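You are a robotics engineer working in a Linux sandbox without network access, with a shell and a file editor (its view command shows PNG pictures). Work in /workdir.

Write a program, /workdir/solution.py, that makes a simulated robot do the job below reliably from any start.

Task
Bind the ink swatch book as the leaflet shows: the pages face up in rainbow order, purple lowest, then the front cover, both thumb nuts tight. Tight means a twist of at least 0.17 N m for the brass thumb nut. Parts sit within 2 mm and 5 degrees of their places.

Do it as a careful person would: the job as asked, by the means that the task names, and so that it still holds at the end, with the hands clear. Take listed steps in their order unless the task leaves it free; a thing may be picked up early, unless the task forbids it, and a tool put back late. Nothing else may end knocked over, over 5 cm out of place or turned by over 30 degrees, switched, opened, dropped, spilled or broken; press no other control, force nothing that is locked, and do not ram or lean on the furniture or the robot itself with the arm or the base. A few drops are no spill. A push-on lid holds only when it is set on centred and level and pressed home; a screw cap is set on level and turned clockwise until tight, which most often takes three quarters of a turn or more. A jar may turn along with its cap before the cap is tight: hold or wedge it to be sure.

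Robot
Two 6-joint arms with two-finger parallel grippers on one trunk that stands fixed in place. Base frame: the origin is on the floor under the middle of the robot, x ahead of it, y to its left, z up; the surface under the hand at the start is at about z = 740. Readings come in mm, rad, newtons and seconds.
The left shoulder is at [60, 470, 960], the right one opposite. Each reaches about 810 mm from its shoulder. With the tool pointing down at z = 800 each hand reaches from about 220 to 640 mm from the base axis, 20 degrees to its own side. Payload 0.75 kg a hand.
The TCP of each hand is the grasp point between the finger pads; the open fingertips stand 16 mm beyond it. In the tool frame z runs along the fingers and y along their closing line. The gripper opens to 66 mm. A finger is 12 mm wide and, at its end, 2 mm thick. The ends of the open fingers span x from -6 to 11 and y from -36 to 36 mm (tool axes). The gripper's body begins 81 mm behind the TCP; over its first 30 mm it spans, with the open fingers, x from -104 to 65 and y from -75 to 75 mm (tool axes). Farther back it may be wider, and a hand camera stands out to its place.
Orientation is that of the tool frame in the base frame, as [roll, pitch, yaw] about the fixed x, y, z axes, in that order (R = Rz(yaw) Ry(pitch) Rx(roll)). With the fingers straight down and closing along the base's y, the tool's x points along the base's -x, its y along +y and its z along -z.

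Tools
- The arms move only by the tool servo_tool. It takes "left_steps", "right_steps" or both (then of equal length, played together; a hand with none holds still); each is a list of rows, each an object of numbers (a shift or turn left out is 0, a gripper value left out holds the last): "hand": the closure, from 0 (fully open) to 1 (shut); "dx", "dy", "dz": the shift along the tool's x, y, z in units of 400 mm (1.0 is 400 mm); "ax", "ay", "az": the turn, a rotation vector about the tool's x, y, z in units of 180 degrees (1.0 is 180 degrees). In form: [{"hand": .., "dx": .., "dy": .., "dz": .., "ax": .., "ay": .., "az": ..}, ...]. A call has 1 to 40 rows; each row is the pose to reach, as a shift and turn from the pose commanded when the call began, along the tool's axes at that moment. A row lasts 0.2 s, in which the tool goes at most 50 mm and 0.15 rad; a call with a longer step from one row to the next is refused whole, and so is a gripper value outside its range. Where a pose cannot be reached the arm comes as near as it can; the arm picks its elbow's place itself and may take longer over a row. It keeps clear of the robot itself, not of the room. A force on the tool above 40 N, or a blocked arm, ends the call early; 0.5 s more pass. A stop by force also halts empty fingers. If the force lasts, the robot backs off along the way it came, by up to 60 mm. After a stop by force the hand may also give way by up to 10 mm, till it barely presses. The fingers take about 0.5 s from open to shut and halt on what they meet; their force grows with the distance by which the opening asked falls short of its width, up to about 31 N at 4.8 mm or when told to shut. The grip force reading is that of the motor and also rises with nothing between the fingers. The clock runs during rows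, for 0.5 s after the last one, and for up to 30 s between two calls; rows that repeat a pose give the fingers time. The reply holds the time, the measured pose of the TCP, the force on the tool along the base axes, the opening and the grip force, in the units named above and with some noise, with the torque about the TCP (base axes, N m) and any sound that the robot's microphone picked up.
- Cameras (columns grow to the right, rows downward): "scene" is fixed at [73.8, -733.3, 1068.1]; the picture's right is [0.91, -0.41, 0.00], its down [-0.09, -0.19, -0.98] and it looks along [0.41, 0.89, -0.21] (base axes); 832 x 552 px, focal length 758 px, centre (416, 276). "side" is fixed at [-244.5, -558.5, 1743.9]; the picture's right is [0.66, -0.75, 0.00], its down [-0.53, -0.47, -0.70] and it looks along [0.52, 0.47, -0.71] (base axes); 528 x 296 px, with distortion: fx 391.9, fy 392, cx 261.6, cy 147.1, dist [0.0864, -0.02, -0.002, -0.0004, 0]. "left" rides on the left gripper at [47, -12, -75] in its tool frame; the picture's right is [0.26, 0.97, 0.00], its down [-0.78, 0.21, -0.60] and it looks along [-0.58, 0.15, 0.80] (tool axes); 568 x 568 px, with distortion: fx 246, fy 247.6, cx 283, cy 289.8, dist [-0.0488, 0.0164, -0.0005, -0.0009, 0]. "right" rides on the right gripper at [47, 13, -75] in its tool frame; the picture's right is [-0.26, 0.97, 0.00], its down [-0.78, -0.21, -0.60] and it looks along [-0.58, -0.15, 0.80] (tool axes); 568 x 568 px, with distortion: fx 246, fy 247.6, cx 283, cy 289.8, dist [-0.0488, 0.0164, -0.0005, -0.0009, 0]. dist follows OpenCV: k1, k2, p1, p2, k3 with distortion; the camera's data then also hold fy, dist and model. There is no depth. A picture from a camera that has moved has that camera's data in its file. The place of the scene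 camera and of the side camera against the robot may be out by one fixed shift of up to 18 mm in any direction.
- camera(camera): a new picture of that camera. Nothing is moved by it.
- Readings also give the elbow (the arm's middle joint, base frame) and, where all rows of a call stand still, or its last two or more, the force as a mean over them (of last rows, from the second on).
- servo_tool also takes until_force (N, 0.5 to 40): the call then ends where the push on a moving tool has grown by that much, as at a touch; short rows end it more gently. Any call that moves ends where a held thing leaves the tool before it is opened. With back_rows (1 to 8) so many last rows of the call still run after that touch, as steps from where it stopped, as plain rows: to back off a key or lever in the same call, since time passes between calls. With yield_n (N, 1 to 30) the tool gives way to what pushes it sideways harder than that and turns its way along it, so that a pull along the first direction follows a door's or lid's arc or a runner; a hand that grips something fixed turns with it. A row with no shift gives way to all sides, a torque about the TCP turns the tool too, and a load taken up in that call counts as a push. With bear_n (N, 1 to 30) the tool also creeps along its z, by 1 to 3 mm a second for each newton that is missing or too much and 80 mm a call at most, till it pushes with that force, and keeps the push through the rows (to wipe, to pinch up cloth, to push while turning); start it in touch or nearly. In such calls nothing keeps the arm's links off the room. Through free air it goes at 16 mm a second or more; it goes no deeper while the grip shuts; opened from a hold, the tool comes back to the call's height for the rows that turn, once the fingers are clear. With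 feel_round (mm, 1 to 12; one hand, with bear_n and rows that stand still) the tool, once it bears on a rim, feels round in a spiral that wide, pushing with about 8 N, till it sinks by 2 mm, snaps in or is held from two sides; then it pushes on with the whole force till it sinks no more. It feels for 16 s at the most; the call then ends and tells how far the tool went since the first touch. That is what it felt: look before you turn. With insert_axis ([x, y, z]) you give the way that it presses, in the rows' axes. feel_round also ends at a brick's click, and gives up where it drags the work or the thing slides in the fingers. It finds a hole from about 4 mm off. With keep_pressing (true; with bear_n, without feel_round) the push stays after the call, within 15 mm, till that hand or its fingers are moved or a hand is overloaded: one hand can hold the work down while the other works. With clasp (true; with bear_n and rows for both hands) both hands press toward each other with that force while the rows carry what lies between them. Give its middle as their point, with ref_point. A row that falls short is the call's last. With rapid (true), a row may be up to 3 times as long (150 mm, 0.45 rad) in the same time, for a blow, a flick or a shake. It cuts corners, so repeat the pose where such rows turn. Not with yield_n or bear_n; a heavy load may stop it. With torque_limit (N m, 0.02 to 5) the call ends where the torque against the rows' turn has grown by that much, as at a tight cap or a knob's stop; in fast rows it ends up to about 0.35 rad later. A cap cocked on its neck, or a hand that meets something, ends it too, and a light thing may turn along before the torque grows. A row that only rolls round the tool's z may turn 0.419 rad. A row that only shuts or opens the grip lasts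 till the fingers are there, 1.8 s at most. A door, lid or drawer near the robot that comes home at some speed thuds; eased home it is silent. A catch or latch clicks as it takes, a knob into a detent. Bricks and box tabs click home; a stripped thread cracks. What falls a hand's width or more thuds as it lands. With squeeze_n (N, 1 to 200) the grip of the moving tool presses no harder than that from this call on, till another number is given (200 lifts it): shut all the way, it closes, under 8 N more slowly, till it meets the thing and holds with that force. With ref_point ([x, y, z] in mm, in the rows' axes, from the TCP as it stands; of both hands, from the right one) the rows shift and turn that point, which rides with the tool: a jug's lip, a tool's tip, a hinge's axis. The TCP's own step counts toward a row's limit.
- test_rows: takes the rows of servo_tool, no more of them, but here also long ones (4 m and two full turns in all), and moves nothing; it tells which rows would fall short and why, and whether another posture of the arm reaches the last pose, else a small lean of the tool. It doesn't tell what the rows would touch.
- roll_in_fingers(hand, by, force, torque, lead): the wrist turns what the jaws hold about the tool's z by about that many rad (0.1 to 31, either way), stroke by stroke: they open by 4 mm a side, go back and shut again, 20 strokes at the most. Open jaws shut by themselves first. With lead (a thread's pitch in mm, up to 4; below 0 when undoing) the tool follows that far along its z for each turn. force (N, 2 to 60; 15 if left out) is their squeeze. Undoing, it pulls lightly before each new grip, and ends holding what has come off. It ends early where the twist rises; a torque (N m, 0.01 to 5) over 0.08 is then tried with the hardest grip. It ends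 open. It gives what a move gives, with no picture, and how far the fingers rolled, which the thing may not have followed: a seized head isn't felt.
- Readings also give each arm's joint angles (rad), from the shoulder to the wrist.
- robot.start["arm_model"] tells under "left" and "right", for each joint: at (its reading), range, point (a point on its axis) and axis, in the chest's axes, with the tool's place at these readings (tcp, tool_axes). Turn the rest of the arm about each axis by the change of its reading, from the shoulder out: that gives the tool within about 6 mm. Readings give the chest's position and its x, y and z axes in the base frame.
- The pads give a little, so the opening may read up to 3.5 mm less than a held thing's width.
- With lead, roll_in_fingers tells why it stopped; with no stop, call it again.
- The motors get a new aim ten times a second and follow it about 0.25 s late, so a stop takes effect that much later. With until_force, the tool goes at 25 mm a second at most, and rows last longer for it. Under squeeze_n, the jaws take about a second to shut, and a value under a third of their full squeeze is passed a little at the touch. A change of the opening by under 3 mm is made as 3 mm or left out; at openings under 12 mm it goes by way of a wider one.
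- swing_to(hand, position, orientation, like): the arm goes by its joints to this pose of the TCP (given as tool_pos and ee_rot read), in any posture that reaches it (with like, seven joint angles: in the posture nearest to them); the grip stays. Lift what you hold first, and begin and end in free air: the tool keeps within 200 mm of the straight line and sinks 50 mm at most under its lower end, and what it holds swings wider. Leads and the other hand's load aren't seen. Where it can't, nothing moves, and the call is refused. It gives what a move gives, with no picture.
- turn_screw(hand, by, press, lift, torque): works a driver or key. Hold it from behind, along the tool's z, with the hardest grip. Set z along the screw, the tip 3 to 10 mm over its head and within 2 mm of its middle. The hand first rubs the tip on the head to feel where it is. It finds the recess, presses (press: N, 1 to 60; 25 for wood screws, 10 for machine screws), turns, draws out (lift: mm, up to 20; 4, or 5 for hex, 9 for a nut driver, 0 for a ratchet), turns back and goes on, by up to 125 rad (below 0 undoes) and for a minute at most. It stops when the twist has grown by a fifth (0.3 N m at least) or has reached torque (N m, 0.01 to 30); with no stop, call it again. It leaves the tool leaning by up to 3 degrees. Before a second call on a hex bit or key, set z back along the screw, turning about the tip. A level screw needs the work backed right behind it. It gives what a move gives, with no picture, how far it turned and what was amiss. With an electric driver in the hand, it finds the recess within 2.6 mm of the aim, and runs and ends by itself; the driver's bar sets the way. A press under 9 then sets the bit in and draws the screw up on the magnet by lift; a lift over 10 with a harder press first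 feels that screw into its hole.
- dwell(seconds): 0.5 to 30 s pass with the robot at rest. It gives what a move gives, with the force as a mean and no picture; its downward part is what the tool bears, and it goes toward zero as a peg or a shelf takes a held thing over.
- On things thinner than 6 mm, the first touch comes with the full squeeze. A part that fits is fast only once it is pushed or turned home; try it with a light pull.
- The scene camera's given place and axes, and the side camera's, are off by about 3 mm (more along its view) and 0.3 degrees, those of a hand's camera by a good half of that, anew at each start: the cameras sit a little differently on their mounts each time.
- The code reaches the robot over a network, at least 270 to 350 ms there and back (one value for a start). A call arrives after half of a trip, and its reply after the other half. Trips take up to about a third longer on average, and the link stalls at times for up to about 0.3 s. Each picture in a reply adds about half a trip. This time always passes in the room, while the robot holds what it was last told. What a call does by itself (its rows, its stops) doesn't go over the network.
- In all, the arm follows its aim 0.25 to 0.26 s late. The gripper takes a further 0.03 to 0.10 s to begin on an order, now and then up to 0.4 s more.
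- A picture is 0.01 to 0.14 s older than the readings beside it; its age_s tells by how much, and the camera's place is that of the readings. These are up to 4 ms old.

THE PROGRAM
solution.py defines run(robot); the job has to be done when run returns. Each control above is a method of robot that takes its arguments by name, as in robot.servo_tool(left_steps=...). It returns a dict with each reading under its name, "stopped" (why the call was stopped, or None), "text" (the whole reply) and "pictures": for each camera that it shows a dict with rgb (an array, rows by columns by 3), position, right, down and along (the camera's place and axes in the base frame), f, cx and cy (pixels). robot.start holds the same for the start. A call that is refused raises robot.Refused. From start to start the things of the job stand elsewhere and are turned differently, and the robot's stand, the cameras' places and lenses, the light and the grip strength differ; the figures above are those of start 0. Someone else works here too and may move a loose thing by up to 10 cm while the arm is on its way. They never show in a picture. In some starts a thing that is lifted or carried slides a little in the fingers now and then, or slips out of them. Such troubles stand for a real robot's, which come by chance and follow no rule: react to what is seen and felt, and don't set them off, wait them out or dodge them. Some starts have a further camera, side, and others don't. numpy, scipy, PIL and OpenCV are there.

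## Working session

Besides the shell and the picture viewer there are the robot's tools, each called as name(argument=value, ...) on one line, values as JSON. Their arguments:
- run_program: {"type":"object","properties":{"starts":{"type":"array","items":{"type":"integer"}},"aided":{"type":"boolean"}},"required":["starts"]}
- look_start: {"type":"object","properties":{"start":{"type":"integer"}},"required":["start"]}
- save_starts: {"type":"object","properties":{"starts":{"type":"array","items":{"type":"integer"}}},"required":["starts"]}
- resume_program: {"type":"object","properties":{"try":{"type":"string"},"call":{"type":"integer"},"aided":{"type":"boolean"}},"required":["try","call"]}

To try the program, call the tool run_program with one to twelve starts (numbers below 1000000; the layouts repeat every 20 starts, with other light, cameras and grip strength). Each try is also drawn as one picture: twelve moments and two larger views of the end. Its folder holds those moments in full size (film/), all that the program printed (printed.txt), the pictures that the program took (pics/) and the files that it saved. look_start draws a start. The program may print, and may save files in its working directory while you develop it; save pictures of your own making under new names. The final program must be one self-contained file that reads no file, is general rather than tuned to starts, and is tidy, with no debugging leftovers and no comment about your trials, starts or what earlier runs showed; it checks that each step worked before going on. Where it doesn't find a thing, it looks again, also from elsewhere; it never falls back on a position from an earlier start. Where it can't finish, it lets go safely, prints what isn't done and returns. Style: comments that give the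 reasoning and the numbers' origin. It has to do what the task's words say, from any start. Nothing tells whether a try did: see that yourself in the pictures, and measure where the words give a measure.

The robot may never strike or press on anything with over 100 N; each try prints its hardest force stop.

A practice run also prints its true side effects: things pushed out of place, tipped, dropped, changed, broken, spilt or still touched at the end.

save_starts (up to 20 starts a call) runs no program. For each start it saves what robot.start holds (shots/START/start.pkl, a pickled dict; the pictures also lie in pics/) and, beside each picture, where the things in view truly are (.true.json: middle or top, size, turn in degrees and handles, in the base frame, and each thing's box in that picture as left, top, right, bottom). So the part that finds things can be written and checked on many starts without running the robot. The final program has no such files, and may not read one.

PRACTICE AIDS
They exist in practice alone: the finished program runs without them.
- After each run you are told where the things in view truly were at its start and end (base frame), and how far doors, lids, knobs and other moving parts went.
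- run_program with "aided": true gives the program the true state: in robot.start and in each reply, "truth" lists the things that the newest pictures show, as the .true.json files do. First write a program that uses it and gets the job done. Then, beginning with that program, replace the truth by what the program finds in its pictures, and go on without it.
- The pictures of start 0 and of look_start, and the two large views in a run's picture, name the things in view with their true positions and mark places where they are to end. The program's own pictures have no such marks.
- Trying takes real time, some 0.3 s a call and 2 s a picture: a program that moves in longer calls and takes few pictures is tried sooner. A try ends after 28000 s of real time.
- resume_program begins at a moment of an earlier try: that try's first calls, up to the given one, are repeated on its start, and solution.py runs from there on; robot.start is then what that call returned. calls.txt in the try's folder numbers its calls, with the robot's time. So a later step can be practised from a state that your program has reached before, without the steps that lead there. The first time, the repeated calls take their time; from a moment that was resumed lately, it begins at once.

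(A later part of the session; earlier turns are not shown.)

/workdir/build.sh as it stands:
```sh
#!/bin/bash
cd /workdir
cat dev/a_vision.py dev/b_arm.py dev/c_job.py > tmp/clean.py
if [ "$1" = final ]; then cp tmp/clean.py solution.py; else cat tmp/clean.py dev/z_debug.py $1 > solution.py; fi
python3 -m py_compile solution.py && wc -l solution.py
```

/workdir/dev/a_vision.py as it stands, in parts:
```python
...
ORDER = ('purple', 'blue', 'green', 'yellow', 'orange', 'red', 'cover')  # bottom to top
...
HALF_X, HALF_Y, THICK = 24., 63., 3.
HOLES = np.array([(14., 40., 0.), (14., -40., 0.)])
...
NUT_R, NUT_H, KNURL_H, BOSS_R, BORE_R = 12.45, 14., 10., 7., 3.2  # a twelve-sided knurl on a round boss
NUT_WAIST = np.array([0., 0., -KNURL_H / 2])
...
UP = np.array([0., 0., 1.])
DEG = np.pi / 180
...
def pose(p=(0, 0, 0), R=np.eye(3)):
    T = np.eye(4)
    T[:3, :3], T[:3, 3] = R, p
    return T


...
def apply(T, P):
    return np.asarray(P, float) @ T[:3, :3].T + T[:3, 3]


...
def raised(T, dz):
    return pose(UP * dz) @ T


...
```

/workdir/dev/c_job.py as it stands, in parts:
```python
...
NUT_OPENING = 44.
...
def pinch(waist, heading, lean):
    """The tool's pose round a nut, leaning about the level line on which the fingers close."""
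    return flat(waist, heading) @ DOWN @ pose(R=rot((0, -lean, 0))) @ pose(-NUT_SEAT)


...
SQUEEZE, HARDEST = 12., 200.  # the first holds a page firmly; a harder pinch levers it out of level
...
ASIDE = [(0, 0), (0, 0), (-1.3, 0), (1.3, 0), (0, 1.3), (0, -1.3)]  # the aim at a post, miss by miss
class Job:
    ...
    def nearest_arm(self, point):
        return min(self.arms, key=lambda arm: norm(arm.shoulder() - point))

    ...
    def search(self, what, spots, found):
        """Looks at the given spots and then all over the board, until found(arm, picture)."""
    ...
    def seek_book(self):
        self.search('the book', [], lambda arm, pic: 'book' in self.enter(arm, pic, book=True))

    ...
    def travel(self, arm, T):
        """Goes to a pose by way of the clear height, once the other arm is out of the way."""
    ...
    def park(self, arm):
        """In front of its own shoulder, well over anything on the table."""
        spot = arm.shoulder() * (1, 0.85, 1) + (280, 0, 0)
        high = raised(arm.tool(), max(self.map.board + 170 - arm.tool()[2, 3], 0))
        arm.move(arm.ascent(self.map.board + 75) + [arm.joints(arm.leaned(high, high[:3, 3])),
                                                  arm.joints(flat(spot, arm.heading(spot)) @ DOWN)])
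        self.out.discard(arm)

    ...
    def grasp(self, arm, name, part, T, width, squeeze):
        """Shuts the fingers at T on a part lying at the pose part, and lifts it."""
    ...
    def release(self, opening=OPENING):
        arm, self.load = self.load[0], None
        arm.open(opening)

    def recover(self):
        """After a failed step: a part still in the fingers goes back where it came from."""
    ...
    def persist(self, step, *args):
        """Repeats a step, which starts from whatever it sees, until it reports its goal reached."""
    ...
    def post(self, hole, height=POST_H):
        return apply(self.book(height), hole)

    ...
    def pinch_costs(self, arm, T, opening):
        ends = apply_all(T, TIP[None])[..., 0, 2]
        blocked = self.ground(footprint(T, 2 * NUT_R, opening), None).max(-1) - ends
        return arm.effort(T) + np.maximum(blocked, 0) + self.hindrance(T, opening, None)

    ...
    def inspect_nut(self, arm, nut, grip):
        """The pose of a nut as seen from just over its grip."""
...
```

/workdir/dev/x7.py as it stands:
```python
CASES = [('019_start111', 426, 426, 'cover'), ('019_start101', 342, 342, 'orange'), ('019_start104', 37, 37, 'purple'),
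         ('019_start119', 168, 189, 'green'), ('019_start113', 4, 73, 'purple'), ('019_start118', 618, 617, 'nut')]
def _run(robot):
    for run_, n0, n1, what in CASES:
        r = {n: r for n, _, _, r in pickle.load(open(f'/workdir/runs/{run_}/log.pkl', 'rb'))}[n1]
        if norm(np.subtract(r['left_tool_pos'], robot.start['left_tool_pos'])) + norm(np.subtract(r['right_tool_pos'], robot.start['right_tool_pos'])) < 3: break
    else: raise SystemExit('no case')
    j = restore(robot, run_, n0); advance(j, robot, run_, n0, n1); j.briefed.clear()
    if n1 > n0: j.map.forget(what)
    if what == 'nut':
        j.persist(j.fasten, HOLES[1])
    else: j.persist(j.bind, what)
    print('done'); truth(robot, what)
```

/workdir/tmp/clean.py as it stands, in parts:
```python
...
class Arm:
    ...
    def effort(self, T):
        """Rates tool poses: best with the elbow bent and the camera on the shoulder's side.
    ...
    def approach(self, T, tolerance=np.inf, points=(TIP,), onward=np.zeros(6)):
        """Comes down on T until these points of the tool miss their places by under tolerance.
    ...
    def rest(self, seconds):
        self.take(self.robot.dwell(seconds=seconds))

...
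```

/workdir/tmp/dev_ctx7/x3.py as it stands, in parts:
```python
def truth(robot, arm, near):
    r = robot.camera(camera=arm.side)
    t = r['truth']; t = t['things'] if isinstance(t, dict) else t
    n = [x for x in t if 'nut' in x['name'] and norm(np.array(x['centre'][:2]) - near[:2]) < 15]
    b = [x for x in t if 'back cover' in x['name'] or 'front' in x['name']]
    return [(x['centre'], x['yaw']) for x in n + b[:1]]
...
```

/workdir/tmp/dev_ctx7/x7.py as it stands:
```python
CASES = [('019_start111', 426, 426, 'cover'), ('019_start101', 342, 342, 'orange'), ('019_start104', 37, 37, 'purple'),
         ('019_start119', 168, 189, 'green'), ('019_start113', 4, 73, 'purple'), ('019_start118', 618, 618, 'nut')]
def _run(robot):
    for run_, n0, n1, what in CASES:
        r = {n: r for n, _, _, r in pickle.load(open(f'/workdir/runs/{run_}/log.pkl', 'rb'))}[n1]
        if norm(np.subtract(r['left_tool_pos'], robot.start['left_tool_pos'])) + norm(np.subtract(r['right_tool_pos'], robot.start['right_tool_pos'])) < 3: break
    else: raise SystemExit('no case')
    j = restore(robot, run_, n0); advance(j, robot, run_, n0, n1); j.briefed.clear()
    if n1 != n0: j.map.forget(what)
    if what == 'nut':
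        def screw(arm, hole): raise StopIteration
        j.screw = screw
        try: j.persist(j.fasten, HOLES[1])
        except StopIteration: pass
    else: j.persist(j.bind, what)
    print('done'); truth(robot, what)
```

```bash
cd /workdir && cat > dev/x8.py <<'E'
# experiment: each part misses the posts once; each nut is toppled first; no screwing
import random
def screw(self, arm, hole):
    self.fastened.append(hole); raise StopIteration
Job.screw = screw
Job.seat = lambda self, hole: self.post(hole, THICK * len(ORDER) + NUT_H + 2)
def topple(job):
    job.search('nut', [], job.spot_nuts); nut = job.nuts.pop(0); w = apply(nut, NUT_WAIST); arm = job.nearest_arm(w)
    hs = np.arange(0, 360, 10) * DEG; s = random.choice((1, -1)); a, b = (-28, 40)[::s]
    A = np.array([pinch(w, h, a * DEG) for h in hs]); B = np.array([pinch(w + UP * random.choice((12, 30, 50)), h, b * DEG) for h in hs])
    k = (job.pinch_costs(arm, A, NUT_OPENING) + arm.effort(B)).argmin()
    seen = job.inspect_nut(arm, nut, A[k]); shift = pose(apply(seen, NUT_WAIST) - w)
    job.grasp(arm, 'nut', shift @ nut, shift @ A[k], 2 * NUT_R, HARDEST)
    job.travel(arm, raised(B[k], 30)); arm.approach(B[k]); job.release(); arm.rest(2.); job.lost['nut'] = [w]; job.nuts = []
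    truth(arm.robot, 'nut')
def _run(robot):
    random.seed(int(sum(robot.start['left_tool_pos']) * 10) + 1)
    job = Job(robot); job.seek_book()
    a = random.random() * 6.28; ASIDE[0] = (4.5 * np.cos(a), 4.5 * np.sin(a))
    job.persist(job.bind, 'purple'); print('Done purple')
    for hole in HOLES:
        try: topple(job)
        except Trouble as t: print('topple:', t); job.recover()
        real = job.nuts.__class__
        try: job.persist(job.fasten, hole)
        except StopIteration: print('Done nut')
        ASIDE[0] = (0, 0)
    for arm in job.arms: job.park(arm)
E
./build.sh dev/x8.py
```

```text
1653 solution.py
```

run_program(starts=[118,101,106,107,100,111], aided=true)

```text
start 118: the program ran to its end; ended at 480 s after 229 calls; force stops 0; side effects: none; picture: runs/030_start118/film.png
truly, at the start (base frame, mm): purple swatch page middle [516.0, -55.0, 761.0], turned -90.0 degrees; blue swatch page middle [604.0, 325.0, 761.0], turned -90.0 degrees; green swatch page middle [428.0, -55.0, 761.0], turned -90.0 degrees; yellow swatch page middle [428.0, 325.0, 761.0], turned -90.0 degrees; orange swatch page middle [604.0, -55.0, 761.0], turned -90.0 degrees; red swatch page middle [516.0, 325.0, 761.0], turned -90.0 degrees; front cover middle [612.0, 135.0, 761.0], turned -90.0 degrees; brass thumb nut middle [432.0, 175.0, 757.0], turned -90.0 degrees; brass thumb nut middle [440.0, 82.0, 757.0], turned -56.0 degrees; leaf-stamped t-shirt middle [548.0, -306.0, 770.0], its own corners (two of the hem, then the upper outer ends) [[567.0, -258.0, 742.0], [562.0, -323.0, 741.0], [565.0, -390.0, 741.0], [509.0, -244.0, 741.0]], the middle of its top edge [537.0, -359.0, 767.0], 21% lying open; back cover with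 posts middle [520.0, 135.0, 780.0], turned -90.0 degrees; swatch book board middle [520.0, 135.0, 753.0], turned -90.0 degrees
truly, at the end (base frame, mm): purple swatch page middle [517.0, 136.0, 767.0], turned -90.0 degrees; blue swatch page middle [604.0, 325.0, 761.0], turned -90.0 degrees; green swatch page middle [428.0, -55.0, 761.0], turned -90.0 degrees; yellow swatch page middle [428.0, 325.0, 761.0], turned -90.0 degrees; orange swatch page middle [604.0, -55.0, 761.0], turned -90.0 degrees; red swatch page middle [516.0, 325.0, 761.0], turned -90.0 degrees; front cover middle [612.0, 135.0, 761.0], turned -90.0 degrees; brass thumb nut middle [535.0, 175.0, 800.0], turned -99.0 degrees; brass thumb nut middle [535.0, 95.0, 800.0], turned -16.0 degrees; leaf-stamped t-shirt middle [548.0, -306.0, 770.0], its own corners (two of the hem, then the upper outer ends) [[567.0, -258.0, 742.0], [562.0, -323.0, 741.0], [565.0, -390.0, 741.0], [509.0, -244.0, 741.0]], the middle of its top edge [537.0, -359.0, 767.0], 21% lying open; folded yellow t-shirt middle [500.0, -615.0, 771.0], turned -89.0 degrees; folded yellow t-shirt middle [510.0, -611.0, 750.0], turned -91.0 degrees; back cover with posts middle [521.0, 135.0, 780.0], turned -90.0 degrees; swatch book board middle [520.0, 135.0, 753.0], turned -90.0 degrees
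Trying again: the purple part has missed the posts
Done purple
Trying again: the nut part has missed the posts
Done nut
Done nut

start 101: the program ran to its end; ended at 450 s after 208 calls; force stops 0; side effects: none; picture: runs/030_start101/film.png
truly, at the start (base frame, mm): purple swatch page middle [416.0, -55.0, 761.0], turned -90.0 degrees; blue swatch page middle [504.0, 325.0, 761.0], turned -90.0 degrees; green swatch page middle [328.0, -55.0, 761.0], turned -90.0 degrees; yellow swatch page middle [328.0, 325.0, 761.0], turned -90.0 degrees; orange swatch page middle [504.0, -55.0, 761.0], turned -90.0 degrees; red swatch page middle [416.0, 325.0, 761.0], turned -90.0 degrees; front cover middle [512.0, 135.0, 761.0], turned -90.0 degrees; brass thumb nut middle [332.0, 175.0, 757.0], turned -90.0 degrees; brass thumb nut middle [332.0, 95.0, 757.0], turned -90.0 degrees; back cover with posts middle [420.0, 135.0, 780.0], turned -90.0 degrees; swatch book board middle [420.0, 135.0, 753.0], turned -90.0 degrees; leaf-stamped t-shirt middle [448.0, -306.0, 770.0], its own corners (two of the hem, then the upper outer ends) [[467.0, -258.0, 742.0], [462.0, -323.0, 741.0], [465.0, -390.0, 741.0], [409.0, -244.0, 741.0]], the middle of its top edge [437.0, -359.0, 767.0], 21% lying open; leaflet middle [676.0, 138.0, 873.0], turned -92.0 degrees
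truly, at the end (base frame, mm): purple swatch page middle [417.0, 134.0, 767.0], turned -90.0 degrees; blue swatch page middle [504.0, 325.0, 761.0], turned -90.0 degrees; green swatch page middle [328.0, -55.0, 761.0], turned -90.0 degrees; yellow swatch page middle [328.0, 325.0, 761.0], turned -90.0 degrees; orange swatch page middle [504.0, -55.0, 761.0], turned -90.0 degrees; red swatch page middle [416.0, 325.0, 761.0], turned -90.0 degrees; front cover middle [512.0, 135.0, 761.0], turned -90.0 degrees; brass thumb nut middle [435.0, 174.0, 800.0], turned -87.0 degrees; brass thumb nut middle [435.0, 94.0, 800.0], turned -123.0 degrees; leaf-stamped t-shirt middle [448.0, -306.0, 770.0], its own corners (two of the hem, then the upper outer ends) [[467.0, -258.0, 742.0], [462.0, -323.0, 741.0], [465.0, -390.0, 741.0], [409.0, -244.0, 741.0]], the middle of its top edge [437.0, -359.0, 767.0], 21% lying open; folded yellow t-shirt middle [400.0, -615.0, 771.0], turned -89.0 degrees; folded yellow t-shirt middle [410.0, -611.0, 750.0], turned -91.0 degrees; back cover with posts middle [421.0, 134.0, 780.0], turned -90.0 degrees; swatch book board middle [420.0, 135.0, 753.0], turned -90.0 degrees; leaflet middle [676.0, 138.0, 873.0], turned -92.0 degrees
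Done purple
Trying again: the nut part has missed the posts
Trying again: the left arm stopped: stopped in row 6 (left hand): the held thing left the tool; the commanded pose is now the measured one
Done nut
Done nut

start 106: the program ran to its end; ended at 675 s after 295 calls; force stops 0; side effects: none; picture: runs/030_start106/film.png
truly, at the start (base frame, mm): purple swatch page middle [366.0, -155.0, 761.0], turned -90.0 degrees; blue swatch page middle [454.0, 225.0, 761.0], turned -90.0 degrees; green swatch page middle [278.0, -155.0, 761.0], turned -90.0 degrees; yellow swatch page middle [278.0, 225.0, 761.0], turned -90.0 degrees; orange swatch page middle [454.0, -155.0, 761.0], turned -90.0 degrees; red swatch page middle [366.0, 225.0, 761.0], turned -90.0 degrees; front cover middle [462.0, 35.0, 761.0], turned -90.0 degrees; brass thumb nut middle [282.0, 75.0, 757.0], turned -90.0 degrees; brass thumb nut middle [282.0, -5.0, 757.0], turned -90.0 degrees; back cover with posts middle [370.0, 35.0, 780.0], turned -90.0 degrees; swatch book board middle [370.0, 35.0, 753.0], turned -90.0 degrees; leaf-stamped t-shirt middle [398.0, -406.0, 770.0], its own corners (two of the hem, then the upper outer ends) [[417.0, -358.0, 742.0], [412.0, -423.0, 741.0], [415.0, -490.0, 741.0], [359.0, -344.0, 741.0]], the middle of its top edge [387.0, -459.0, 767.0], 21% lying open; leaflet middle [650.0, 14.0, 873.0], turned -92.0 degrees
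truly, at the end (base frame, mm): purple swatch page middle [366.0, 35.0, 767.0], turned -90.0 degrees; blue swatch page middle [454.0, 225.0, 761.0], turned -90.0 degrees; green swatch page middle [278.0, -155.0, 761.0], turned -90.0 degrees; yellow swatch page middle [278.0, 225.0, 761.0], turned -90.0 degrees; orange swatch page middle [454.0, -155.0, 761.0], turned -90.0 degrees; red swatch page middle [366.0, 225.0, 761.0], turned -90.0 degrees; front cover middle [462.0, 35.0, 761.0], turned -90.0 degrees; brass thumb nut middle [384.0, 75.0, 800.0], turned -73.0 degrees; brass thumb nut middle [384.0, -5.0, 800.0], turned -102.0 degrees; leaf-stamped t-shirt middle [398.0, -406.0, 770.0], its own corners (two of the hem, then the upper outer ends) [[417.0, -358.0, 742.0], [412.0, -423.0, 741.0], [415.0, -490.0, 741.0], [359.0, -344.0, 741.0]], the middle of its top edge [387.0, -459.0, 767.0], 21% lying open; folded yellow t-shirt middle [350.0, -715.0, 771.0], turned -89.0 degrees; folded yellow t-shirt middle [360.0, -711.0, 750.0], turned -91.0 degrees; back cover with posts middle [370.0, 35.0, 780.0], turned -90.0 degrees; swatch book board middle [370.0, 35.0, 753.0], turned -90.0 degrees
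Trying again: the purple part has missed the posts
Done purple
Trying again: the nut part has missed the posts
Trying again: the nut part has missed the posts
Done nut
Done nut

start 107: the program ran to its end; ended at 555 s after 250 calls; force stops 0; side effects: none; picture: runs/030_start107/film.png
truly, at the start (base frame, mm): purple swatch page middle [516.0, -105.0, 761.0], turned -90.0 degrees; blue swatch page middle [604.0, 275.0, 761.0], turned -90.0 degrees; green swatch page middle [428.0, -105.0, 761.0], turned -90.0 degrees; yellow swatch page middle [428.0, 275.0, 761.0], turned -90.0 degrees; orange swatch page middle [604.0, -105.0, 761.0], turned -90.0 degrees; red swatch page middle [516.0, 275.0, 761.0], turned -90.0 degrees; front cover middle [612.0, 85.0, 761.0], turned -90.0 degrees; brass thumb nut middle [412.0, 139.0, 757.0], turned 38.0 degrees; brass thumb nut middle [421.0, 57.0, 757.0], turned 71.0 degrees; back cover with posts middle [520.0, 85.0, 780.0], turned -90.0 degrees; swatch book board middle [520.0, 85.0, 753.0], turned -90.0 degrees; leaf-stamped t-shirt middle [548.0, -356.0, 770.0], its own corners (two of the hem, then the upper outer ends) [[567.0, -308.0, 742.0], [562.0, -373.0, 741.0], [565.0, -440.0, 741.0], [509.0, -294.0, 741.0]], the middle of its top edge [537.0, -409.0, 767.0], 21% lying open
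truly, at the end (base frame, mm): purple swatch page middle [515.0, 86.0, 767.0], turned -90.0 degrees; blue swatch page middle [604.0, 275.0, 761.0], turned -90.0 degrees; green swatch page middle [428.0, -105.0, 761.0], turned -90.0 degrees; yellow swatch page middle [428.0, 275.0, 761.0], turned -90.0 degrees; orange swatch page middle [604.0, -105.0, 761.0], turned -90.0 degrees; red swatch page middle [516.0, 275.0, 761.0], turned -90.0 degrees; front cover middle [612.0, 85.0, 761.0], turned -90.0 degrees; brass thumb nut middle [534.0, 125.0, 800.0], turned 44.0 degrees; brass thumb nut middle [534.0, 45.0, 800.0], turned 35.0 degrees; leaf-stamped t-shirt middle [548.0, -356.0, 770.0], its own corners (two of the hem, then the upper outer ends) [[567.0, -308.0, 742.0], [562.0, -373.0, 741.0], [565.0, -440.0, 741.0], [509.0, -294.0, 741.0]], the middle of its top edge [537.0, -409.0, 767.0], 21% lying open; folded yellow t-shirt middle [500.0, -665.0, 771.0], turned -89.0 degrees; folded yellow t-shirt middle [510.0, -661.0, 750.0], turned -91.0 degrees; back cover with posts middle [520.0, 85.0, 780.0], turned -90.0 degrees; swatch book board middle [520.0, 85.0, 753.0], turned -90.0 degrees
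Trying again: the purple part has missed the posts
Done purple
Trying again: the nut part has missed the posts
Done nut
Done nut

start 100: the program ran to its end; ended at 528 s after 215 calls; force stops 0; side effects: none; picture: runs/030_start100/film.png
truly, at the start (base frame, mm): purple swatch page middle [416.0, -155.0, 761.0], turned -90.0 degrees; blue swatch page middle [504.0, 225.0, 761.0], turned -90.0 degrees; green swatch page middle [328.0, -155.0, 761.0], turned -90.0 degrees; yellow swatch page middle [328.0, 225.0, 761.0], turned -90.0 degrees; orange swatch page middle [504.0, -155.0, 761.0], turned -90.0 degrees; red swatch page middle [416.0, 225.0, 761.0], turned -90.0 degrees; front cover middle [512.0, 35.0, 761.0], turned -90.0 degrees; brass thumb nut middle [332.0, 75.0, 757.0], turned -90.0 degrees; brass thumb nut middle [332.0, -5.0, 757.0], turned -90.0 degrees; back cover with posts middle [420.0, 35.0, 780.0], turned -90.0 degrees; swatch book board middle [420.0, 35.0, 753.0], turned -90.0 degrees; leaf-stamped t-shirt middle [448.0, -406.0, 770.0], its own corners (two of the hem, then the upper outer ends) [[467.0, -358.0, 742.0], [462.0, -423.0, 741.0], [465.0, -490.0, 741.0], [409.0, -344.0, 741.0]], the middle of its top edge [437.0, -459.0, 767.0], 21% lying open; leaflet middle [696.0, -10.0, 873.0], turned -90.0 degrees
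truly, at the end (base frame, mm): purple swatch page middle [416.0, 34.0, 767.0], turned -91.0 degrees; blue swatch page middle [504.0, 225.0, 761.0], turned -90.0 degrees; green swatch page middle [328.0, -155.0, 761.0], turned -90.0 degrees; yellow swatch page middle [328.0, 225.0, 761.0], turned -90.0 degrees; orange swatch page middle [504.0, -155.0, 761.0], turned -90.0 degrees; red swatch page middle [416.0, 225.0, 761.0], turned -90.0 degrees; front cover middle [512.0, 35.0, 761.0], turned -90.0 degrees; brass thumb nut middle [435.0, -6.0, 800.0], turned -90.0 degrees; brass thumb nut middle [434.0, 74.0, 800.0], turned -51.0 degrees; leaf-stamped t-shirt middle [448.0, -406.0, 770.0], its own corners (two of the hem, then the upper outer ends) [[467.0, -358.0, 742.0], [462.0, -423.0, 741.0], [465.0, -490.0, 741.0], [409.0, -344.0, 741.0]], the middle of its top edge [437.0, -459.0, 767.0], 21% lying open; folded yellow t-shirt middle [400.0, -715.0, 771.0], turned -89.0 degrees; folded yellow t-shirt middle [410.0, -711.0, 750.0], turned -91.0 degrees; back cover with posts middle [420.0, 34.0, 780.0], turned -90.0 degrees; swatch book board middle [420.0, 35.0, 753.0], turned -90.0 degrees
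Trying again: the right arm stopped: stopped in row 7 (right hand): the held thing left the tool; the commanded pose is now the measured one
Done purple
topple: the nut is no longer where it was
Trying again: the left arm stopped: stopped in row 6 (left hand): the held thing left the tool; the commanded pose is now the measured one
Trying again: the nut part has missed the posts
Done nut
Done nut

start 111: the program ran to its end; ended at 467 s after 223 calls; force stops 0; side effects: none; picture: runs/030_start111/film.png
truly, at the start (base frame, mm): purple swatch page middle [416.0, 45.0, 761.0], turned -90.0 degrees; blue swatch page middle [504.0, 425.0, 761.0], turned -90.0 degrees; green swatch page middle [328.0, 45.0, 761.0], turned -90.0 degrees; yellow swatch page middle [328.0, 425.0, 761.0], turned -90.0 degrees; orange swatch page middle [504.0, 45.0, 761.0], turned -90.0 degrees; red swatch page middle [416.0, 425.0, 761.0], turned -90.0 degrees; front cover middle [512.0, 235.0, 761.0], turned -90.0 degrees; brass thumb nut middle [316.0, 288.0, 757.0], turned 69.0 degrees; brass thumb nut middle [332.0, 195.0, 757.0], turned -90.0 degrees; leaf-stamped t-shirt middle [448.0, -206.0, 770.0], its own corners (two of the hem, then the upper outer ends) [[467.0, -158.0, 742.0], [462.0, -223.0, 741.0], [465.0, -290.0, 741.0], [409.0, -144.0, 741.0]], the middle of its top edge [437.0, -259.0, 767.0], 21% lying open; back cover with posts middle [420.0, 235.0, 780.0], turned -90.0 degrees; swatch book board middle [420.0, 235.0, 753.0], turned -90.0 degrees; leaflet middle [679.0, 131.0, 873.0], turned -92.0 degrees
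truly, at the end (base frame, mm): purple swatch page middle [415.0, 236.0, 767.0], turned -90.0 degrees; blue swatch page middle [504.0, 425.0, 761.0], turned -90.0 degrees; green swatch page middle [328.0, 45.0, 761.0], turned -90.0 degrees; yellow swatch page middle [328.0, 425.0, 761.0], turned -90.0 degrees; orange swatch page middle [504.0, 45.0, 761.0], turned -90.0 degrees; red swatch page middle [416.0, 425.0, 761.0], turned -90.0 degrees; front cover middle [512.0, 235.0, 761.0], turned -90.0 degrees; brass thumb nut middle [434.0, 275.0, 800.0], turned 84.0 degrees; brass thumb nut middle [434.0, 195.0, 800.0], turned -61.0 degrees; folded yellow t-shirt middle [400.0, -515.0, 771.0], turned -89.0 degrees; folded yellow t-shirt middle [410.0, -511.0, 750.0], turned -91.0 degrees; back cover with posts middle [420.0, 235.0, 780.0], turned -90.0 degrees; swatch book board middle [420.0, 235.0, 753.0], turned -90.0 degrees; leaf-stamped t-shirt middle [448.0, -206.0, 770.0], its own corners (two of the hem, then the upper outer ends) [[467.0, -158.0, 742.0], [462.0, -223.0, 741.0], [465.0, -290.0, 741.0], [409.0, -144.0, 741.0]], the middle of its top edge [437.0, -259.0, 767.0], 21% lying open; leaflet middle [679.0, 131.0, 873.0], turned -92.0 degrees
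Trying again: the purple part has missed the posts
Done purple
Trying again: the nut part has missed the posts
Done nut
topple: the left arm stopped: stopped in row 5 (left hand): the held thing left the tool; the commanded pose is now the measured one
Done nut
```

```bash
cd /workdir; for s in 118 101 106 107 100 111; do echo "== $s"; grep "TRUTH\|RECOVER\|  nuts \|FASTEN" runs/030_start$s/dbg.txt | cut -c1-170 | sed "s/'name': 'brass thumb nut', //"; done
```

```text
== 118
[  85.4] RECOVER <run_path>.Trouble: the purple part has missed the posts
[ 188.2]   nuts ['[443.64  80.33 765.17] yaw -0.0 tilt [-0.66  0.2 ]', '[437.55 173.1  767.27] yaw -0.0 tilt [-0.05  0.14]']
[ 224.6] TRUTH {'centre': [432.0, 175.0, 757.0], 'yaw': -90.0, 'tilt': 0, 'foot_top_z': [750.0, 764.0]}
[ 224.6] TRUTH {'centre': [433.0, 72.0, 757.0], 'yaw': -31.0, 'tilt': 0, 'foot_top_z': [750.0, 764.0]}
[ 224.6] FASTEN [14. 40.  0.] [539.12 171.59 800.88]
[ 239.1]   nuts ['[436.25  69.6  767.75] yaw 0.0 tilt [-0.53 -0.34]', '[437.05 171.39 766.74] yaw -0.0 tilt [ 0.4 -0.3]']
[ 279.5] RECOVER <run_path>.Trouble: the nut part has missed the posts
[ 295.6] FASTEN [14. 40.  0.] [538.63 171.87 801.01]
[ 307.3]   nuts ['[436.21  68.91 766.96] yaw 180.0 tilt [ -4.58 -15.4 ]', '[435.35 172.52 766.64] yaw -0.0 tilt [ 0.11 -0.91]']
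[ 357.0] FASTEN [14. 40.  0.] [538.31 171.95 801.46]
[ 368.6]   nuts ['[436.73  70.28 766.04] yaw -0.0 tilt [-0.13  0.66]']
[ 409.7] TRUTH {'centre': [534.0, 175.0, 800.0], 'yaw': -99.0, 'tilt': 0, 'foot_top_z': [793.0, 807.0]}
[ 409.7] TRUTH {'centre': [423.0, 64.0, 757.0], 'yaw': -36.0, 'tilt': 0, 'foot_top_z': [750.0, 764.0]}
[ 409.7] FASTEN [ 14. -40.   0.] [537.56  91.95 801.51]
[ 424.3]   nuts ['[426.33  60.55 765.24] yaw 178.8 tilt [ -8.5  -13.13]']
[ 467.1] FASTEN [ 14. -40.   0.] [538.33  92.4  801.86]
== 101
[  92.7]   nuts ['[335.74  94.41 765.96] yaw -0.0 tilt [-0.47  0.63]', '[338.34 174.15 769.67] yaw -0.0 tilt [-0.13  0.96]']
[ 128.4] TRUTH {'centre': [332.0, 175.0, 757.0], 'yaw': -90.0, 'tilt': 0, 'foot_top_z': [750.0, 764.0]}
[ 128.4] TRUTH {'centre': [318.0, 95.0, 757.0], 'yaw': -112.0, 'tilt': 0, 'foot_top_z': [750.0, 764.0]}
[ 128.4] FASTEN [14. 40.  0.] [439.43 172.34 803.58]
[ 142.0]   nuts ['[321.59  94.57 766.71] yaw 60.5 tilt [-11.08  -2.34]', '[336.35 173.92 768.22] yaw -0.0 tilt [ 0.65 -0.9 ]']
[ 198.4] RECOVER <run_path>.Trouble: the nut part has missed the posts
[ 213.7] FASTEN [14. 40.  0.] [437.83 172.29 804.16]
[ 224.8]   nuts ['[320.69  94.68 767.75] yaw 179.8 tilt [ -4.9  -15.46]', '[336.33 175.83 767.71] yaw -0.0 tilt [ 0.92 -0.41]']
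[ 249.4] RECOVER <run_path>.Trouble: the left arm stopped: stopped in row 6 (left hand): the held thing left the tool; the commanded pose is now the measured one
[ 253.6] FASTEN [14. 40.  0.] [438.51 172.44 804.24]
[ 264.6]   nuts ['[338.96 178.56 766.49] yaw -180.0 tilt [ -4.78 -16.97]']
[ 310.5] FASTEN [14. 40.  0.] [437.92 172.59 804.21]
[ 321.9]   nuts ['[320.93  95.46 766.85] yaw -0.0 tilt [-0.2   0.46]']
[ 366.7] TRUTH {'centre': [435.0, 175.0, 800.0], 'yaw': -87.0, 'tilt': 0, 'foot_top_z': [793.0, 807.0]}
[ 366.7] TRUTH {'centre': [325.0, 107.0, 757.0], 'yaw': -133.0, 'tilt': 0, 'foot_top_z': [750.0, 764.0]}
[ 366.7] FASTEN [ 14. -40.   0.] [436.36  92.35 804.66]
[ 380.7]   nuts ['[328.03 106.16 766.53] yaw 119.9 tilt [-11.12 -13.53]']
[ 437.4] FASTEN [ 14. -40.   0.] [437.33  92.96 804.52]
== 106
[  92.3] RECOVER <run_path>.Trouble: the purple part has missed the posts
[ 206.4]   nuts ['[286.31  -3.78 763.75] yaw 0.0 tilt [-0.23 -0.1 ]', '[285.33  75.89 762.86] yaw -59.7 tilt [ 5.86 11.54]']
[ 251.9] TRUTH {'centre': [282.0, 75.0, 757.0], 'yaw': -90.0, 'tilt': 0, 'foot_top_z': [750.0, 764.0]}
[ 251.9] TRUTH {'centre': [294.0, -18.0, 757.0], 'yaw': -84.0, 'tilt': 0, 'foot_top_z': [750.0, 764.0]}
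[ 251.9] FASTEN [14. 40.  0.] [387.18  76.8  799.98]
[ 274.2]   nuts ['[285.63  76.17 766.27] yaw 0.0 tilt [0.92 0.2 ]', '[298.71 -16.34 766.  ] yaw 0.0 tilt [-0.12 -0.98]']
[ 354.3] RECOVER <run_path>.Trouble: the nut part has missed the posts
[ 369.6] FASTEN [14. 40.  0.] [388.16  76.24 800.26]
[ 385.4]   nuts ['[298.42 -16.53 764.79] yaw -120.2 tilt [14.65 -7.35]', '[286.99  75.73 766.47] yaw 0.0 tilt [0.36 0.2 ]']
[ 437.5] RECOVER <run_path>.Trouble: the nut part has missed the posts
[ 453.3] FASTEN [14. 40.  0.] [387.61  75.71 800.89]
[ 469.2]   nuts ['[297.96 -16.86 765.78] yaw -180.0 tilt [  8.09 -12.84]', '[288.11  74.09 767.47] yaw -0.0 tilt [ 0.46 -0.21]']
[ 523.6] FASTEN [14. 40.  0.] [387.27  75.97 801.3 ]
[ 534.9]   nuts ['[298.65 -17.57 763.54] yaw -0.0 tilt [ 0.19 -0.1 ]']
[ 582.9] TRUTH {'centre': [384.0, 74.0, 800.0], 'yaw': -74.0, 'tilt': 0, 'foot_top_z': [793.0, 807.0]}
[ 582.9] TRUTH {'centre': [281.0, -14.0, 757.0], 'yaw': -101.0, 'tilt': 0, 'foot_top_z': [750.0, 764.0]}
[ 582.9] FASTEN [ 14. -40.   0.] [387.31  -4.38 801.61]
[ 596.6]   nuts ['[285.12 -13.08 765.28] yaw 179.8 tilt [10.8  -9.69]']
[ 662.3] FASTEN [ 14. -40.   0.] [387.29  -4.65 801.87]
== 107
[ 134.9] RECOVER <run_path>.Trouble: the purple part has missed the posts
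[ 233.5]   nuts ['[420.53  57.95 767.85] yaw 0.0 tilt [-0.51 -0.18]']
[ 274.3] TRUTH {'centre': [412.0, 139.0, 757.0], 'yaw': 38.0, 'tilt': 0, 'foot_top_z': [750.0, 764.0]}
[ 274.3] TRUTH {'centre': [410.0, 50.0, 757.0], 'yaw': 46.0, 'tilt': 0, 'foot_top_z': [750.0, 764.0]}
[ 274.3] FASTEN [14. 40.  0.] [532.96 126.56 802.78]
[ 287.6]   nuts ['[410.    50.57 767.06] yaw 120.2 tilt [-15.14  -8.78]', '[410.61 139.22 768.23] yaw -0.0 tilt [-0.09 -1.09]']
[ 336.3] RECOVER <run_path>.Trouble: the nut part has missed the posts
[ 352.4] FASTEN [14. 40.  0.] [532.9  127.26 802.66]
[ 364.1]   nuts ['[409.55  50.61 769.69] yaw 0.0 tilt [-0.28 -0.48]', '[410.47 139.12 768.33] yaw 0.0 tilt [-0.21 -0.88]']
[ 422.6] FASTEN [14. 40.  0.] [533.6  126.21 802.59]
[ 434.1]   nuts ['[410.74  50.36 767.59] yaw 0.0 tilt [0.18 0.05]']
[ 473.9] TRUTH {'centre': [535.0, 125.0, 800.0], 'yaw': 44.0, 'tilt': 0, 'foot_top_z': [793.0, 807.0]}
[ 473.9] TRUTH {'centre': [422.0, 59.0, 757.0], 'yaw': 29.0, 'tilt': 0, 'foot_top_z': [750.0, 764.0]}
[ 473.9] FASTEN [ 14. -40.   0.] [533.92  46.2  802.71]
[ 488.1]   nuts ['[421.23  59.14 769.6 ] yaw -0.0 tilt [ 0.44 -1.07]']
[ 542.0] FASTEN [ 14. -40.   0.] [533.42  45.63 803.2 ]
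== 100
[  80.4] RECOVER <run_path>.Trouble: the right arm stopped: stopped in row 7 (right hand): the held thing left the tool; the commanded pose is now the measured one
[  98.0]   nuts ['[336.94  -3.81 763.2 ] yaw 0.0 tilt [-0.13 -0.13]']
[ 117.1] RECOVER <run_path>.Trouble: the nut is no longer where it was
[ 121.2] FASTEN [14. 40.  0.] [439.07  75.27 800.83]
[ 143.4]   nuts ['[371.51 -69.83 762.9 ] yaw 0.0 tilt [-0.06 -0.01]', '[336.52  75.18 764.85] yaw 0.0 tilt [0.85 0.15]']
[ 191.4] RECOVER <run_path>.Trouble: the left arm stopped: stopped in row 6 (left hand): the held thing left the tool; the commanded pose is now the measured one
[ 195.9] FASTEN [14. 40.  0.] [439.2   75.04 800.9 ]
[ 207.6]   nuts ['[370.26 -70.76 764.53] yaw 0.0 tilt [-0.86 -0.93]', '[337.83  77.35 765.55] yaw 0.0 tilt [-0.24 -0.56]']
[ 265.2] RECOVER <run_path>.Trouble: the nut part has missed the posts
[ 282.1] FASTEN [14. 40.  0.] [437.73  75.95 801.59]
[ 298.8]   nuts ['[369.51 -69.39 766.31] yaw -120.3 tilt [ 11.57 -12.25]']
[ 375.3] FASTEN [14. 40.  0.] [437.28  75.58 802.84]
[ 386.4]   nuts ['[338.84  79.61 767.06] yaw 0.0 tilt [-0.15  0.03]']
[ 424.3] TRUTH {'centre': [333.0, 64.0, 757.0], 'yaw': -78.0, 'tilt': 0, 'foot_top_z': [750.0, 764.0]}
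[ 424.3] TRUTH {'centre': [435.0, 75.0, 800.0], 'yaw': -51.0, 'tilt': 0, 'foot_top_z': [793.0, 807.0]}
[ 424.3] FASTEN [ 14. -40.   0.] [436.53  -4.66 803.25]
[ 448.0]   nuts ['[336.23  65.36 767.73] yaw -0.0 tilt [ 0.15 -0.67]']
[ 514.4] FASTEN [ 14. -40.   0.] [437.29  -4.64 802.92]
== 111
[  74.7] RECOVER <run_path>.Trouble: the purple part has missed the posts
[ 165.1]   nuts ['[334.48 195.72 768.09] yaw -0.0 tilt [ 0.39 -0.49]']
[ 200.4] TRUTH {'centre': [316.0, 288.0, 757.0], 'yaw': 69.0, 'tilt': 0, 'foot_top_z': [750.0, 764.0]}
[ 200.4] TRUTH {'centre': [327.0, 187.0, 757.0], 'yaw': -91.0, 'tilt': 0, 'foot_top_z': [750.0, 764.0]}
[ 200.4] FASTEN [14. 40.  0.] [434.67 275.98 802.95]
[ 214.4]   nuts ['[327.63 187.52 767.24] yaw 59.9 tilt [-12.79  -5.84]', '[316.26 287.37 767.93] yaw -0.0 tilt [ 0.43 -0.72]']
[ 268.3] RECOVER <run_path>.Trouble: the nut part has missed the posts
[ 283.6] FASTEN [14. 40.  0.] [433.66 276.75 803.61]
[ 294.9]   nuts ['[327.81 187.31 766.19] yaw 179.8 tilt [ -5.54 -14.86]', '[316.55 287.78 768.22] yaw -0.0 tilt [ 0.42 -0.32]']
[ 339.3] FASTEN [14. 40.  0.] [434.33 275.91 804.13]
[ 350.8]   nuts ['[328.34 187.56 767.69] yaw 0.0 tilt [-0.53 -0.31]']
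[ 386.0] RECOVER <run_path>.Trouble: the left arm stopped: stopped in row 5 (left hand): the held thing left the tool; the commanded pose is now the measured one
[ 390.2] FASTEN [ 14. -40.   0.] [434.83 195.98 804.24]
[ 402.8]   nuts ['[332.06 180.58 766.95] yaw -121.6 tilt [ -3.17 -10.84]']
[ 454.4] FASTEN [ 14. -40.   0.] [435.39 195.86 804.52]
```

```bash
cd /workdir && for s in 101 100 111; do echo "== $s"; grep -B9 "RECOVER.*left the tool" runs/030_start$s/dbg.txt | cut -c1-220; done; grep -B14 "RECOVER.*no longer" runs/030_start100/dbg.txt | cut -c1-220
```

```text
== 101
[ 224.8]   nuts ['[320.69  94.68 767.75] yaw 179.8 tilt [ -4.9  -15.46]', '[336.33 175.83 767.71] yaw -0.0 tilt [ 0.92 -0.41]']
[ 238.0]   open went [ 0.01  0.11 -0.81  0.08  0.08  0.  ] #109 F [-0.8, 0.3, 0.3] M [-0.05, -0.07, 0.02] w 44.2 g 0.1
[ 240.4]   approach left [338.24 173.79 797.71] x 1 miss [-0.14  1.15 -0.09  0.2  -0.04 -0.11] lag [-3.61 11.84  6.3  -2.9  -4.1  -2.62] #110 F [0.3, 0.6, 1.4] M [0.04, 0.05, -0.02] w 44.2 g 0.1
[ 241.7]    #112 picture left
[ 241.7]     saw  | marks 14
[ 244.7]   approach left [337.98 174.17 778.04] x 1 miss [ 0.73  0.22  0.43  0.03 -0.19 -0.13] lag [-3.51 12.18  6.25 -1.7  -3.79 -2.68] #113 F [0.9, -0.3, 1.5] M [0.05, 0.08, -0.01] w 44.2 g 0.0
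[ 246.1]   lower 5.4 went [-0.08  0.1  -5.7  -0.03  0.04 -0.05] #114 F [0.1, -0.6, 1.7] M [0.09, 0.1, 0.01] w 44.2 g 0.0
[ 247.5]   shut went [-0.2   0.39 -0.7  -0.    0.01 -0.01] #115 F [-0.2, -0.2, 11.5] M [0.08, 0.12, -0.01] w 22.4 g 33.0
[ 249.4]    #116 servo_tool ['stopped in row 6 (left hand): the held thing left the tool; the commanded pose is now the measured one']
[ 249.4] RECOVER <run_path>.Trouble: the left arm stopped: stopped in row 6 (left hand): the held thing left the tool; the commanded pose is now the measured one
== 100
[  56.1]   shut went [-0.39 -0.41 -1.7  -0.06 -0.    0.05] #27 F [-0.7, 0.0, 5.2] M [0.05, 0.07, -0.01] w 47.4 g 10.1
[  59.6]    #30 picture right
[  59.6]     saw  | marks 10
[  59.6]   held [ 424.16 -157.1   808.52] yaw -0.4 tilt [-0.47  1.39] slip [ 0.26  0.38  0.88  0.27  1.   -0.05]
[  67.5]   approach right [426.86  33.81 828.85] x 1 miss [ 1.25 -1.22 -5.22 -0.85  0.36  0.07] lag [  0.99  -9.24  33.19  12.   -24.9   -7.82] #32 F [-1.2, -1.4, 1.1] M [-0.08, 0.08, 0.02] w 47.4 g 9.7
[  68.9]    #34 picture right
[  68.9]     saw cover(0.92,[ 0.1 -0.4  0.4]) | marks 10
[  68.9]   held [428.45  38.05 806.13] yaw -0.2 tilt [-4.33  0.61] slip [ 0.09  0.21 -5.05 -3.42  0.19 -0.06]
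[  80.4]    #37 servo_tool ['stopped in row 7 (right hand): the held thing left the tool; the commanded pose is now the measured one']
[  80.4] RECOVER <run_path>.Trouble: the right arm stopped: stopped in row 7 (right hand): the held thing left the tool; the commanded pose is now the measured one
--
[ 143.4]   nuts ['[371.51 -69.83 762.9 ] yaw 0.0 tilt [-0.06 -0.01]', '[336.52  75.18 764.85] yaw 0.0 tilt [0.85 0.15]']
[ 162.3]   open went [ 0.39 -0.5  -0.3  -0.14 -0.09 -0.  ] #65 F [0.1, -0.6, 1.7] M [0.06, 0.08, 0.01] w 44.2 g 0.1
[ 164.8]   approach left [338.12  72.89 794.85] x 1 miss [ 0.15  4.16  1.04  0.06 -0.1  -0.07] lag [ 8.14  6.97 14.12 -3.34 -9.    8.54] #66 F [-0.3, 0.0, 1.5] M [0.1, 0.06, 0.0] w 44.2 g 0.1
[ 166.2]    #68 picture left
[ 166.2]     saw  | marks 14
[ 186.2]   approach left [337.63  73.13 775.3 ] x 5 miss [-0.72  0.31 -2.11  0.05  0.    0.06] lag [ 5.88  8.   16.28 -6.39 -9.57  6.39] #73 F [-0.1, 0.5, 0.7] M [0.06, 0.07, 0.0] w 44.2 g 0.1
[ 187.6]   lower 2.9 went [-0.1   0.8  -3.01  0.19  0.13 -0.  ] #74 F [-1.3, 1.4, 1.2] M [0.06, 0.02, -0.03] w 44.2 g 0.1
[ 189.1]   shut went [ 0.41  0.29 -0.39  0.19 -0.08  0.  ] #75 F [-3.4, 3.2, 2.6] M [-0.04, 0.01, -0.02] w 23.4 g 33.0
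[ 191.4]    #76 servo_tool ['stopped in row 6 (left hand): the held thing left the tool; the commanded pose is now the measured one']
[ 191.4] RECOVER <run_path>.Trouble: the left arm stopped: stopped in row 6 (left hand): the held thing left the tool; the commanded pose is now the measured one
== 111
[ 370.7]    #177 picture left
[ 370.7]     saw purple(0.88,[ 0.1 -0.3  0.2]) | marks 18
[ 377.4]   approach left [326.81 179.34 777.56] x 2 miss [-0.    0.45  0.46 -0.23 -0.21  0.11] lag [-0.34  4.7  -2.87  8.03 -7.45 -0.8 ] #179 F [-0.7, 2.2, 1.4] M [0.12, 0.02, 0.02] w 44.4 g 0.1
[ 378.9]   lower 5.5 went [ 0.4  -0.   -6.25  0.01 -0.02  0.02] #180 F [-1.6, 2.9, 1.2] M [0.07, 0.05, 0.0] w 44.4 g 0.1
[ 380.2]   shut went [ 0.31 -0.2  -0.09 -0.06  0.01 -0.  ] #181 F [-1.0, 2.3, -0.5] M [0.08, 0.06, 0.06] w 23.5 g 28.3
[ 383.6]    #184 picture left
[ 383.6]     saw purple(0.90,[ 0.3  0.  -0.2]) | marks 18
[ 383.6]   held [329.69 182.48 815.47] yaw -0.1 tilt [-1.08 -0.38] slip [-0.08 -0.59  0.25  0.02 -0.15  0.  ]
[ 386.0]    #185 servo_tool ['stopped in row 5 (left hand): the held thing left the tool; the commanded pose is now the measured one']
[ 386.0] RECOVER <run_path>.Trouble: the left arm stopped: stopped in row 5 (left hand): the held thing left the tool; the commanded pose is now the measured one
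[  68.9]   held [428.45  38.05 806.13] yaw -0.2 tilt [-4.33  0.61] slip [ 0.09  0.21 -5.05 -3.42  0.19 -0.06]
[  80.4]    #37 servo_tool ['stopped in row 7 (right hand): the held thing left the tool; the commanded pose is now the measured one']
[  80.4] RECOVER <run_path>.Trouble: the right arm stopped: stopped in row 7 (right hand): the held thing left the tool; the commanded pose is now the measured one
[  84.8]   open went [ 0.88 -0.6  -0.02 -0.17 -0.17  0.07] #39 F [-2.7, -3.6, 0.1] M [0.07, -0.06, -0.01] w 65.6 g 0.1
[  84.8] BIND purple False book [424.23  35.95 766.8 ] yaw -0.2 tilt [0. 0.]
[  93.9]    #43 picture left
[  93.9]     saw purple(0.89,[-0.  -0.   0.2]) cover(0.83,[-0.2 -0.2  0.6]) | marks 11
[  98.0]    #46 picture left
[  98.0]     saw purple(0.92,[-0.1  0.   0.2]) cover(0.87,[-0.3 -0.1  0.7]) | marks 11
[  98.0]   nuts ['[336.94  -3.81 763.2 ] yaw 0.0 tilt [-0.13 -0.13]']
[ 113.2]   open went [ 0.33  2.51 -0.78  0.47 -0.29 -0.03] #49 F [-1.8, -4.3, 0.7] M [0.04, 0.03, 0.04] w 45.1 g 0.0
[ 115.7]   approach right [332.33  -2.13 792.43] x 1 miss [-2.46 -1.84  0.5  -0.05  1.04  0.26] lag [-0.45 14.56 -2.63 -1.88 -4.37  6.15] #50 F [-2.3, -3.6, 1.3] M [-0.07, 0.01, -0.03] w 45.1 g 0.1
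[ 117.1]    #52 picture right
[ 117.1]     saw  | marks 11
[ 117.1] RECOVER <run_path>.Trouble: the nut is no longer where it was
```

```bash
cd /workdir && ./build.sh dev/x7.py
```

```text
1638 solution.py
```

resume_program(try="019_start118", call=617, aided=true)

```text
start 118: the program ran to its end; ended at 2064 s after 269 calls; force stops 0; side effects: none; picture: runs/031_start118/film.png
truly, at the start (base frame, mm): purple swatch page middle [516.0, -55.0, 761.0], turned -90.0 degrees; blue swatch page middle [604.0, 325.0, 761.0], turned -90.0 degrees; green swatch page middle [428.0, -55.0, 761.0], turned -90.0 degrees; yellow swatch page middle [428.0, 325.0, 761.0], turned -90.0 degrees; orange swatch page middle [604.0, -55.0, 761.0], turned -90.0 degrees; red swatch page middle [516.0, 325.0, 761.0], turned -90.0 degrees; front cover middle [612.0, 135.0, 761.0], turned -90.0 degrees; brass thumb nut middle [432.0, 175.0, 757.0], turned -90.0 degrees; brass thumb nut middle [440.0, 82.0, 757.0], turned -56.0 degrees; leaf-stamped t-shirt middle [548.0, -306.0, 770.0], its own corners (two of the hem, then the upper outer ends) [[567.0, -258.0, 742.0], [562.0, -323.0, 741.0], [565.0, -390.0, 741.0], [509.0, -244.0, 741.0]], the middle of its top edge [537.0, -359.0, 767.0], 21% lying open; back cover with posts middle [520.0, 135.0, 780.0], turned -90.0 degrees; swatch book board middle [520.0, 135.0, 753.0], turned -90.0 degrees
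truly, at the end (base frame, mm): purple swatch page middle [515.0, 136.0, 767.0], turned -91.0 degrees; blue swatch page middle [516.0, 137.0, 770.0], turned -91.0 degrees; green swatch page middle [516.0, 136.0, 773.0], turned -90.0 degrees; yellow swatch page middle [516.0, 136.0, 776.0], turned -90.0 degrees; orange swatch page middle [516.0, 136.0, 779.0], turned -90.0 degrees; red swatch page middle [516.0, 137.0, 782.0], turned -91.0 degrees; front cover middle [519.0, 137.0, 785.0], turned -91.0 degrees; brass thumb nut middle [534.0, 176.0, 800.0], turned -85.0 degrees; brass thumb nut middle [534.0, 96.0, 794.0], turned 171.0 degrees; back cover with posts middle [520.0, 136.0, 780.0], turned -90.0 degrees; swatch book board middle [520.0, 136.0, 753.0], turned -90.0 degrees; leaflet middle [783.0, 100.0, 873.0], turned -88.0 degrees; leaf-stamped t-shirt middle [548.0, -306.0, 770.0], its own corners (two of the hem, then the upper outer ends) [[567.0, -258.0, 742.0], [562.0, -323.0, 741.0], [565.0, -390.0, 741.0], [509.0, -244.0, 741.0]], the middle of its top edge [537.0, -359.0, 767.0], 21% lying open; folded yellow t-shirt middle [500.0, -615.0, 771.0], turned -89.0 degrees; folded yellow t-shirt middle [510.0, -611.0, 750.0], turned -91.0 degrees
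done
```

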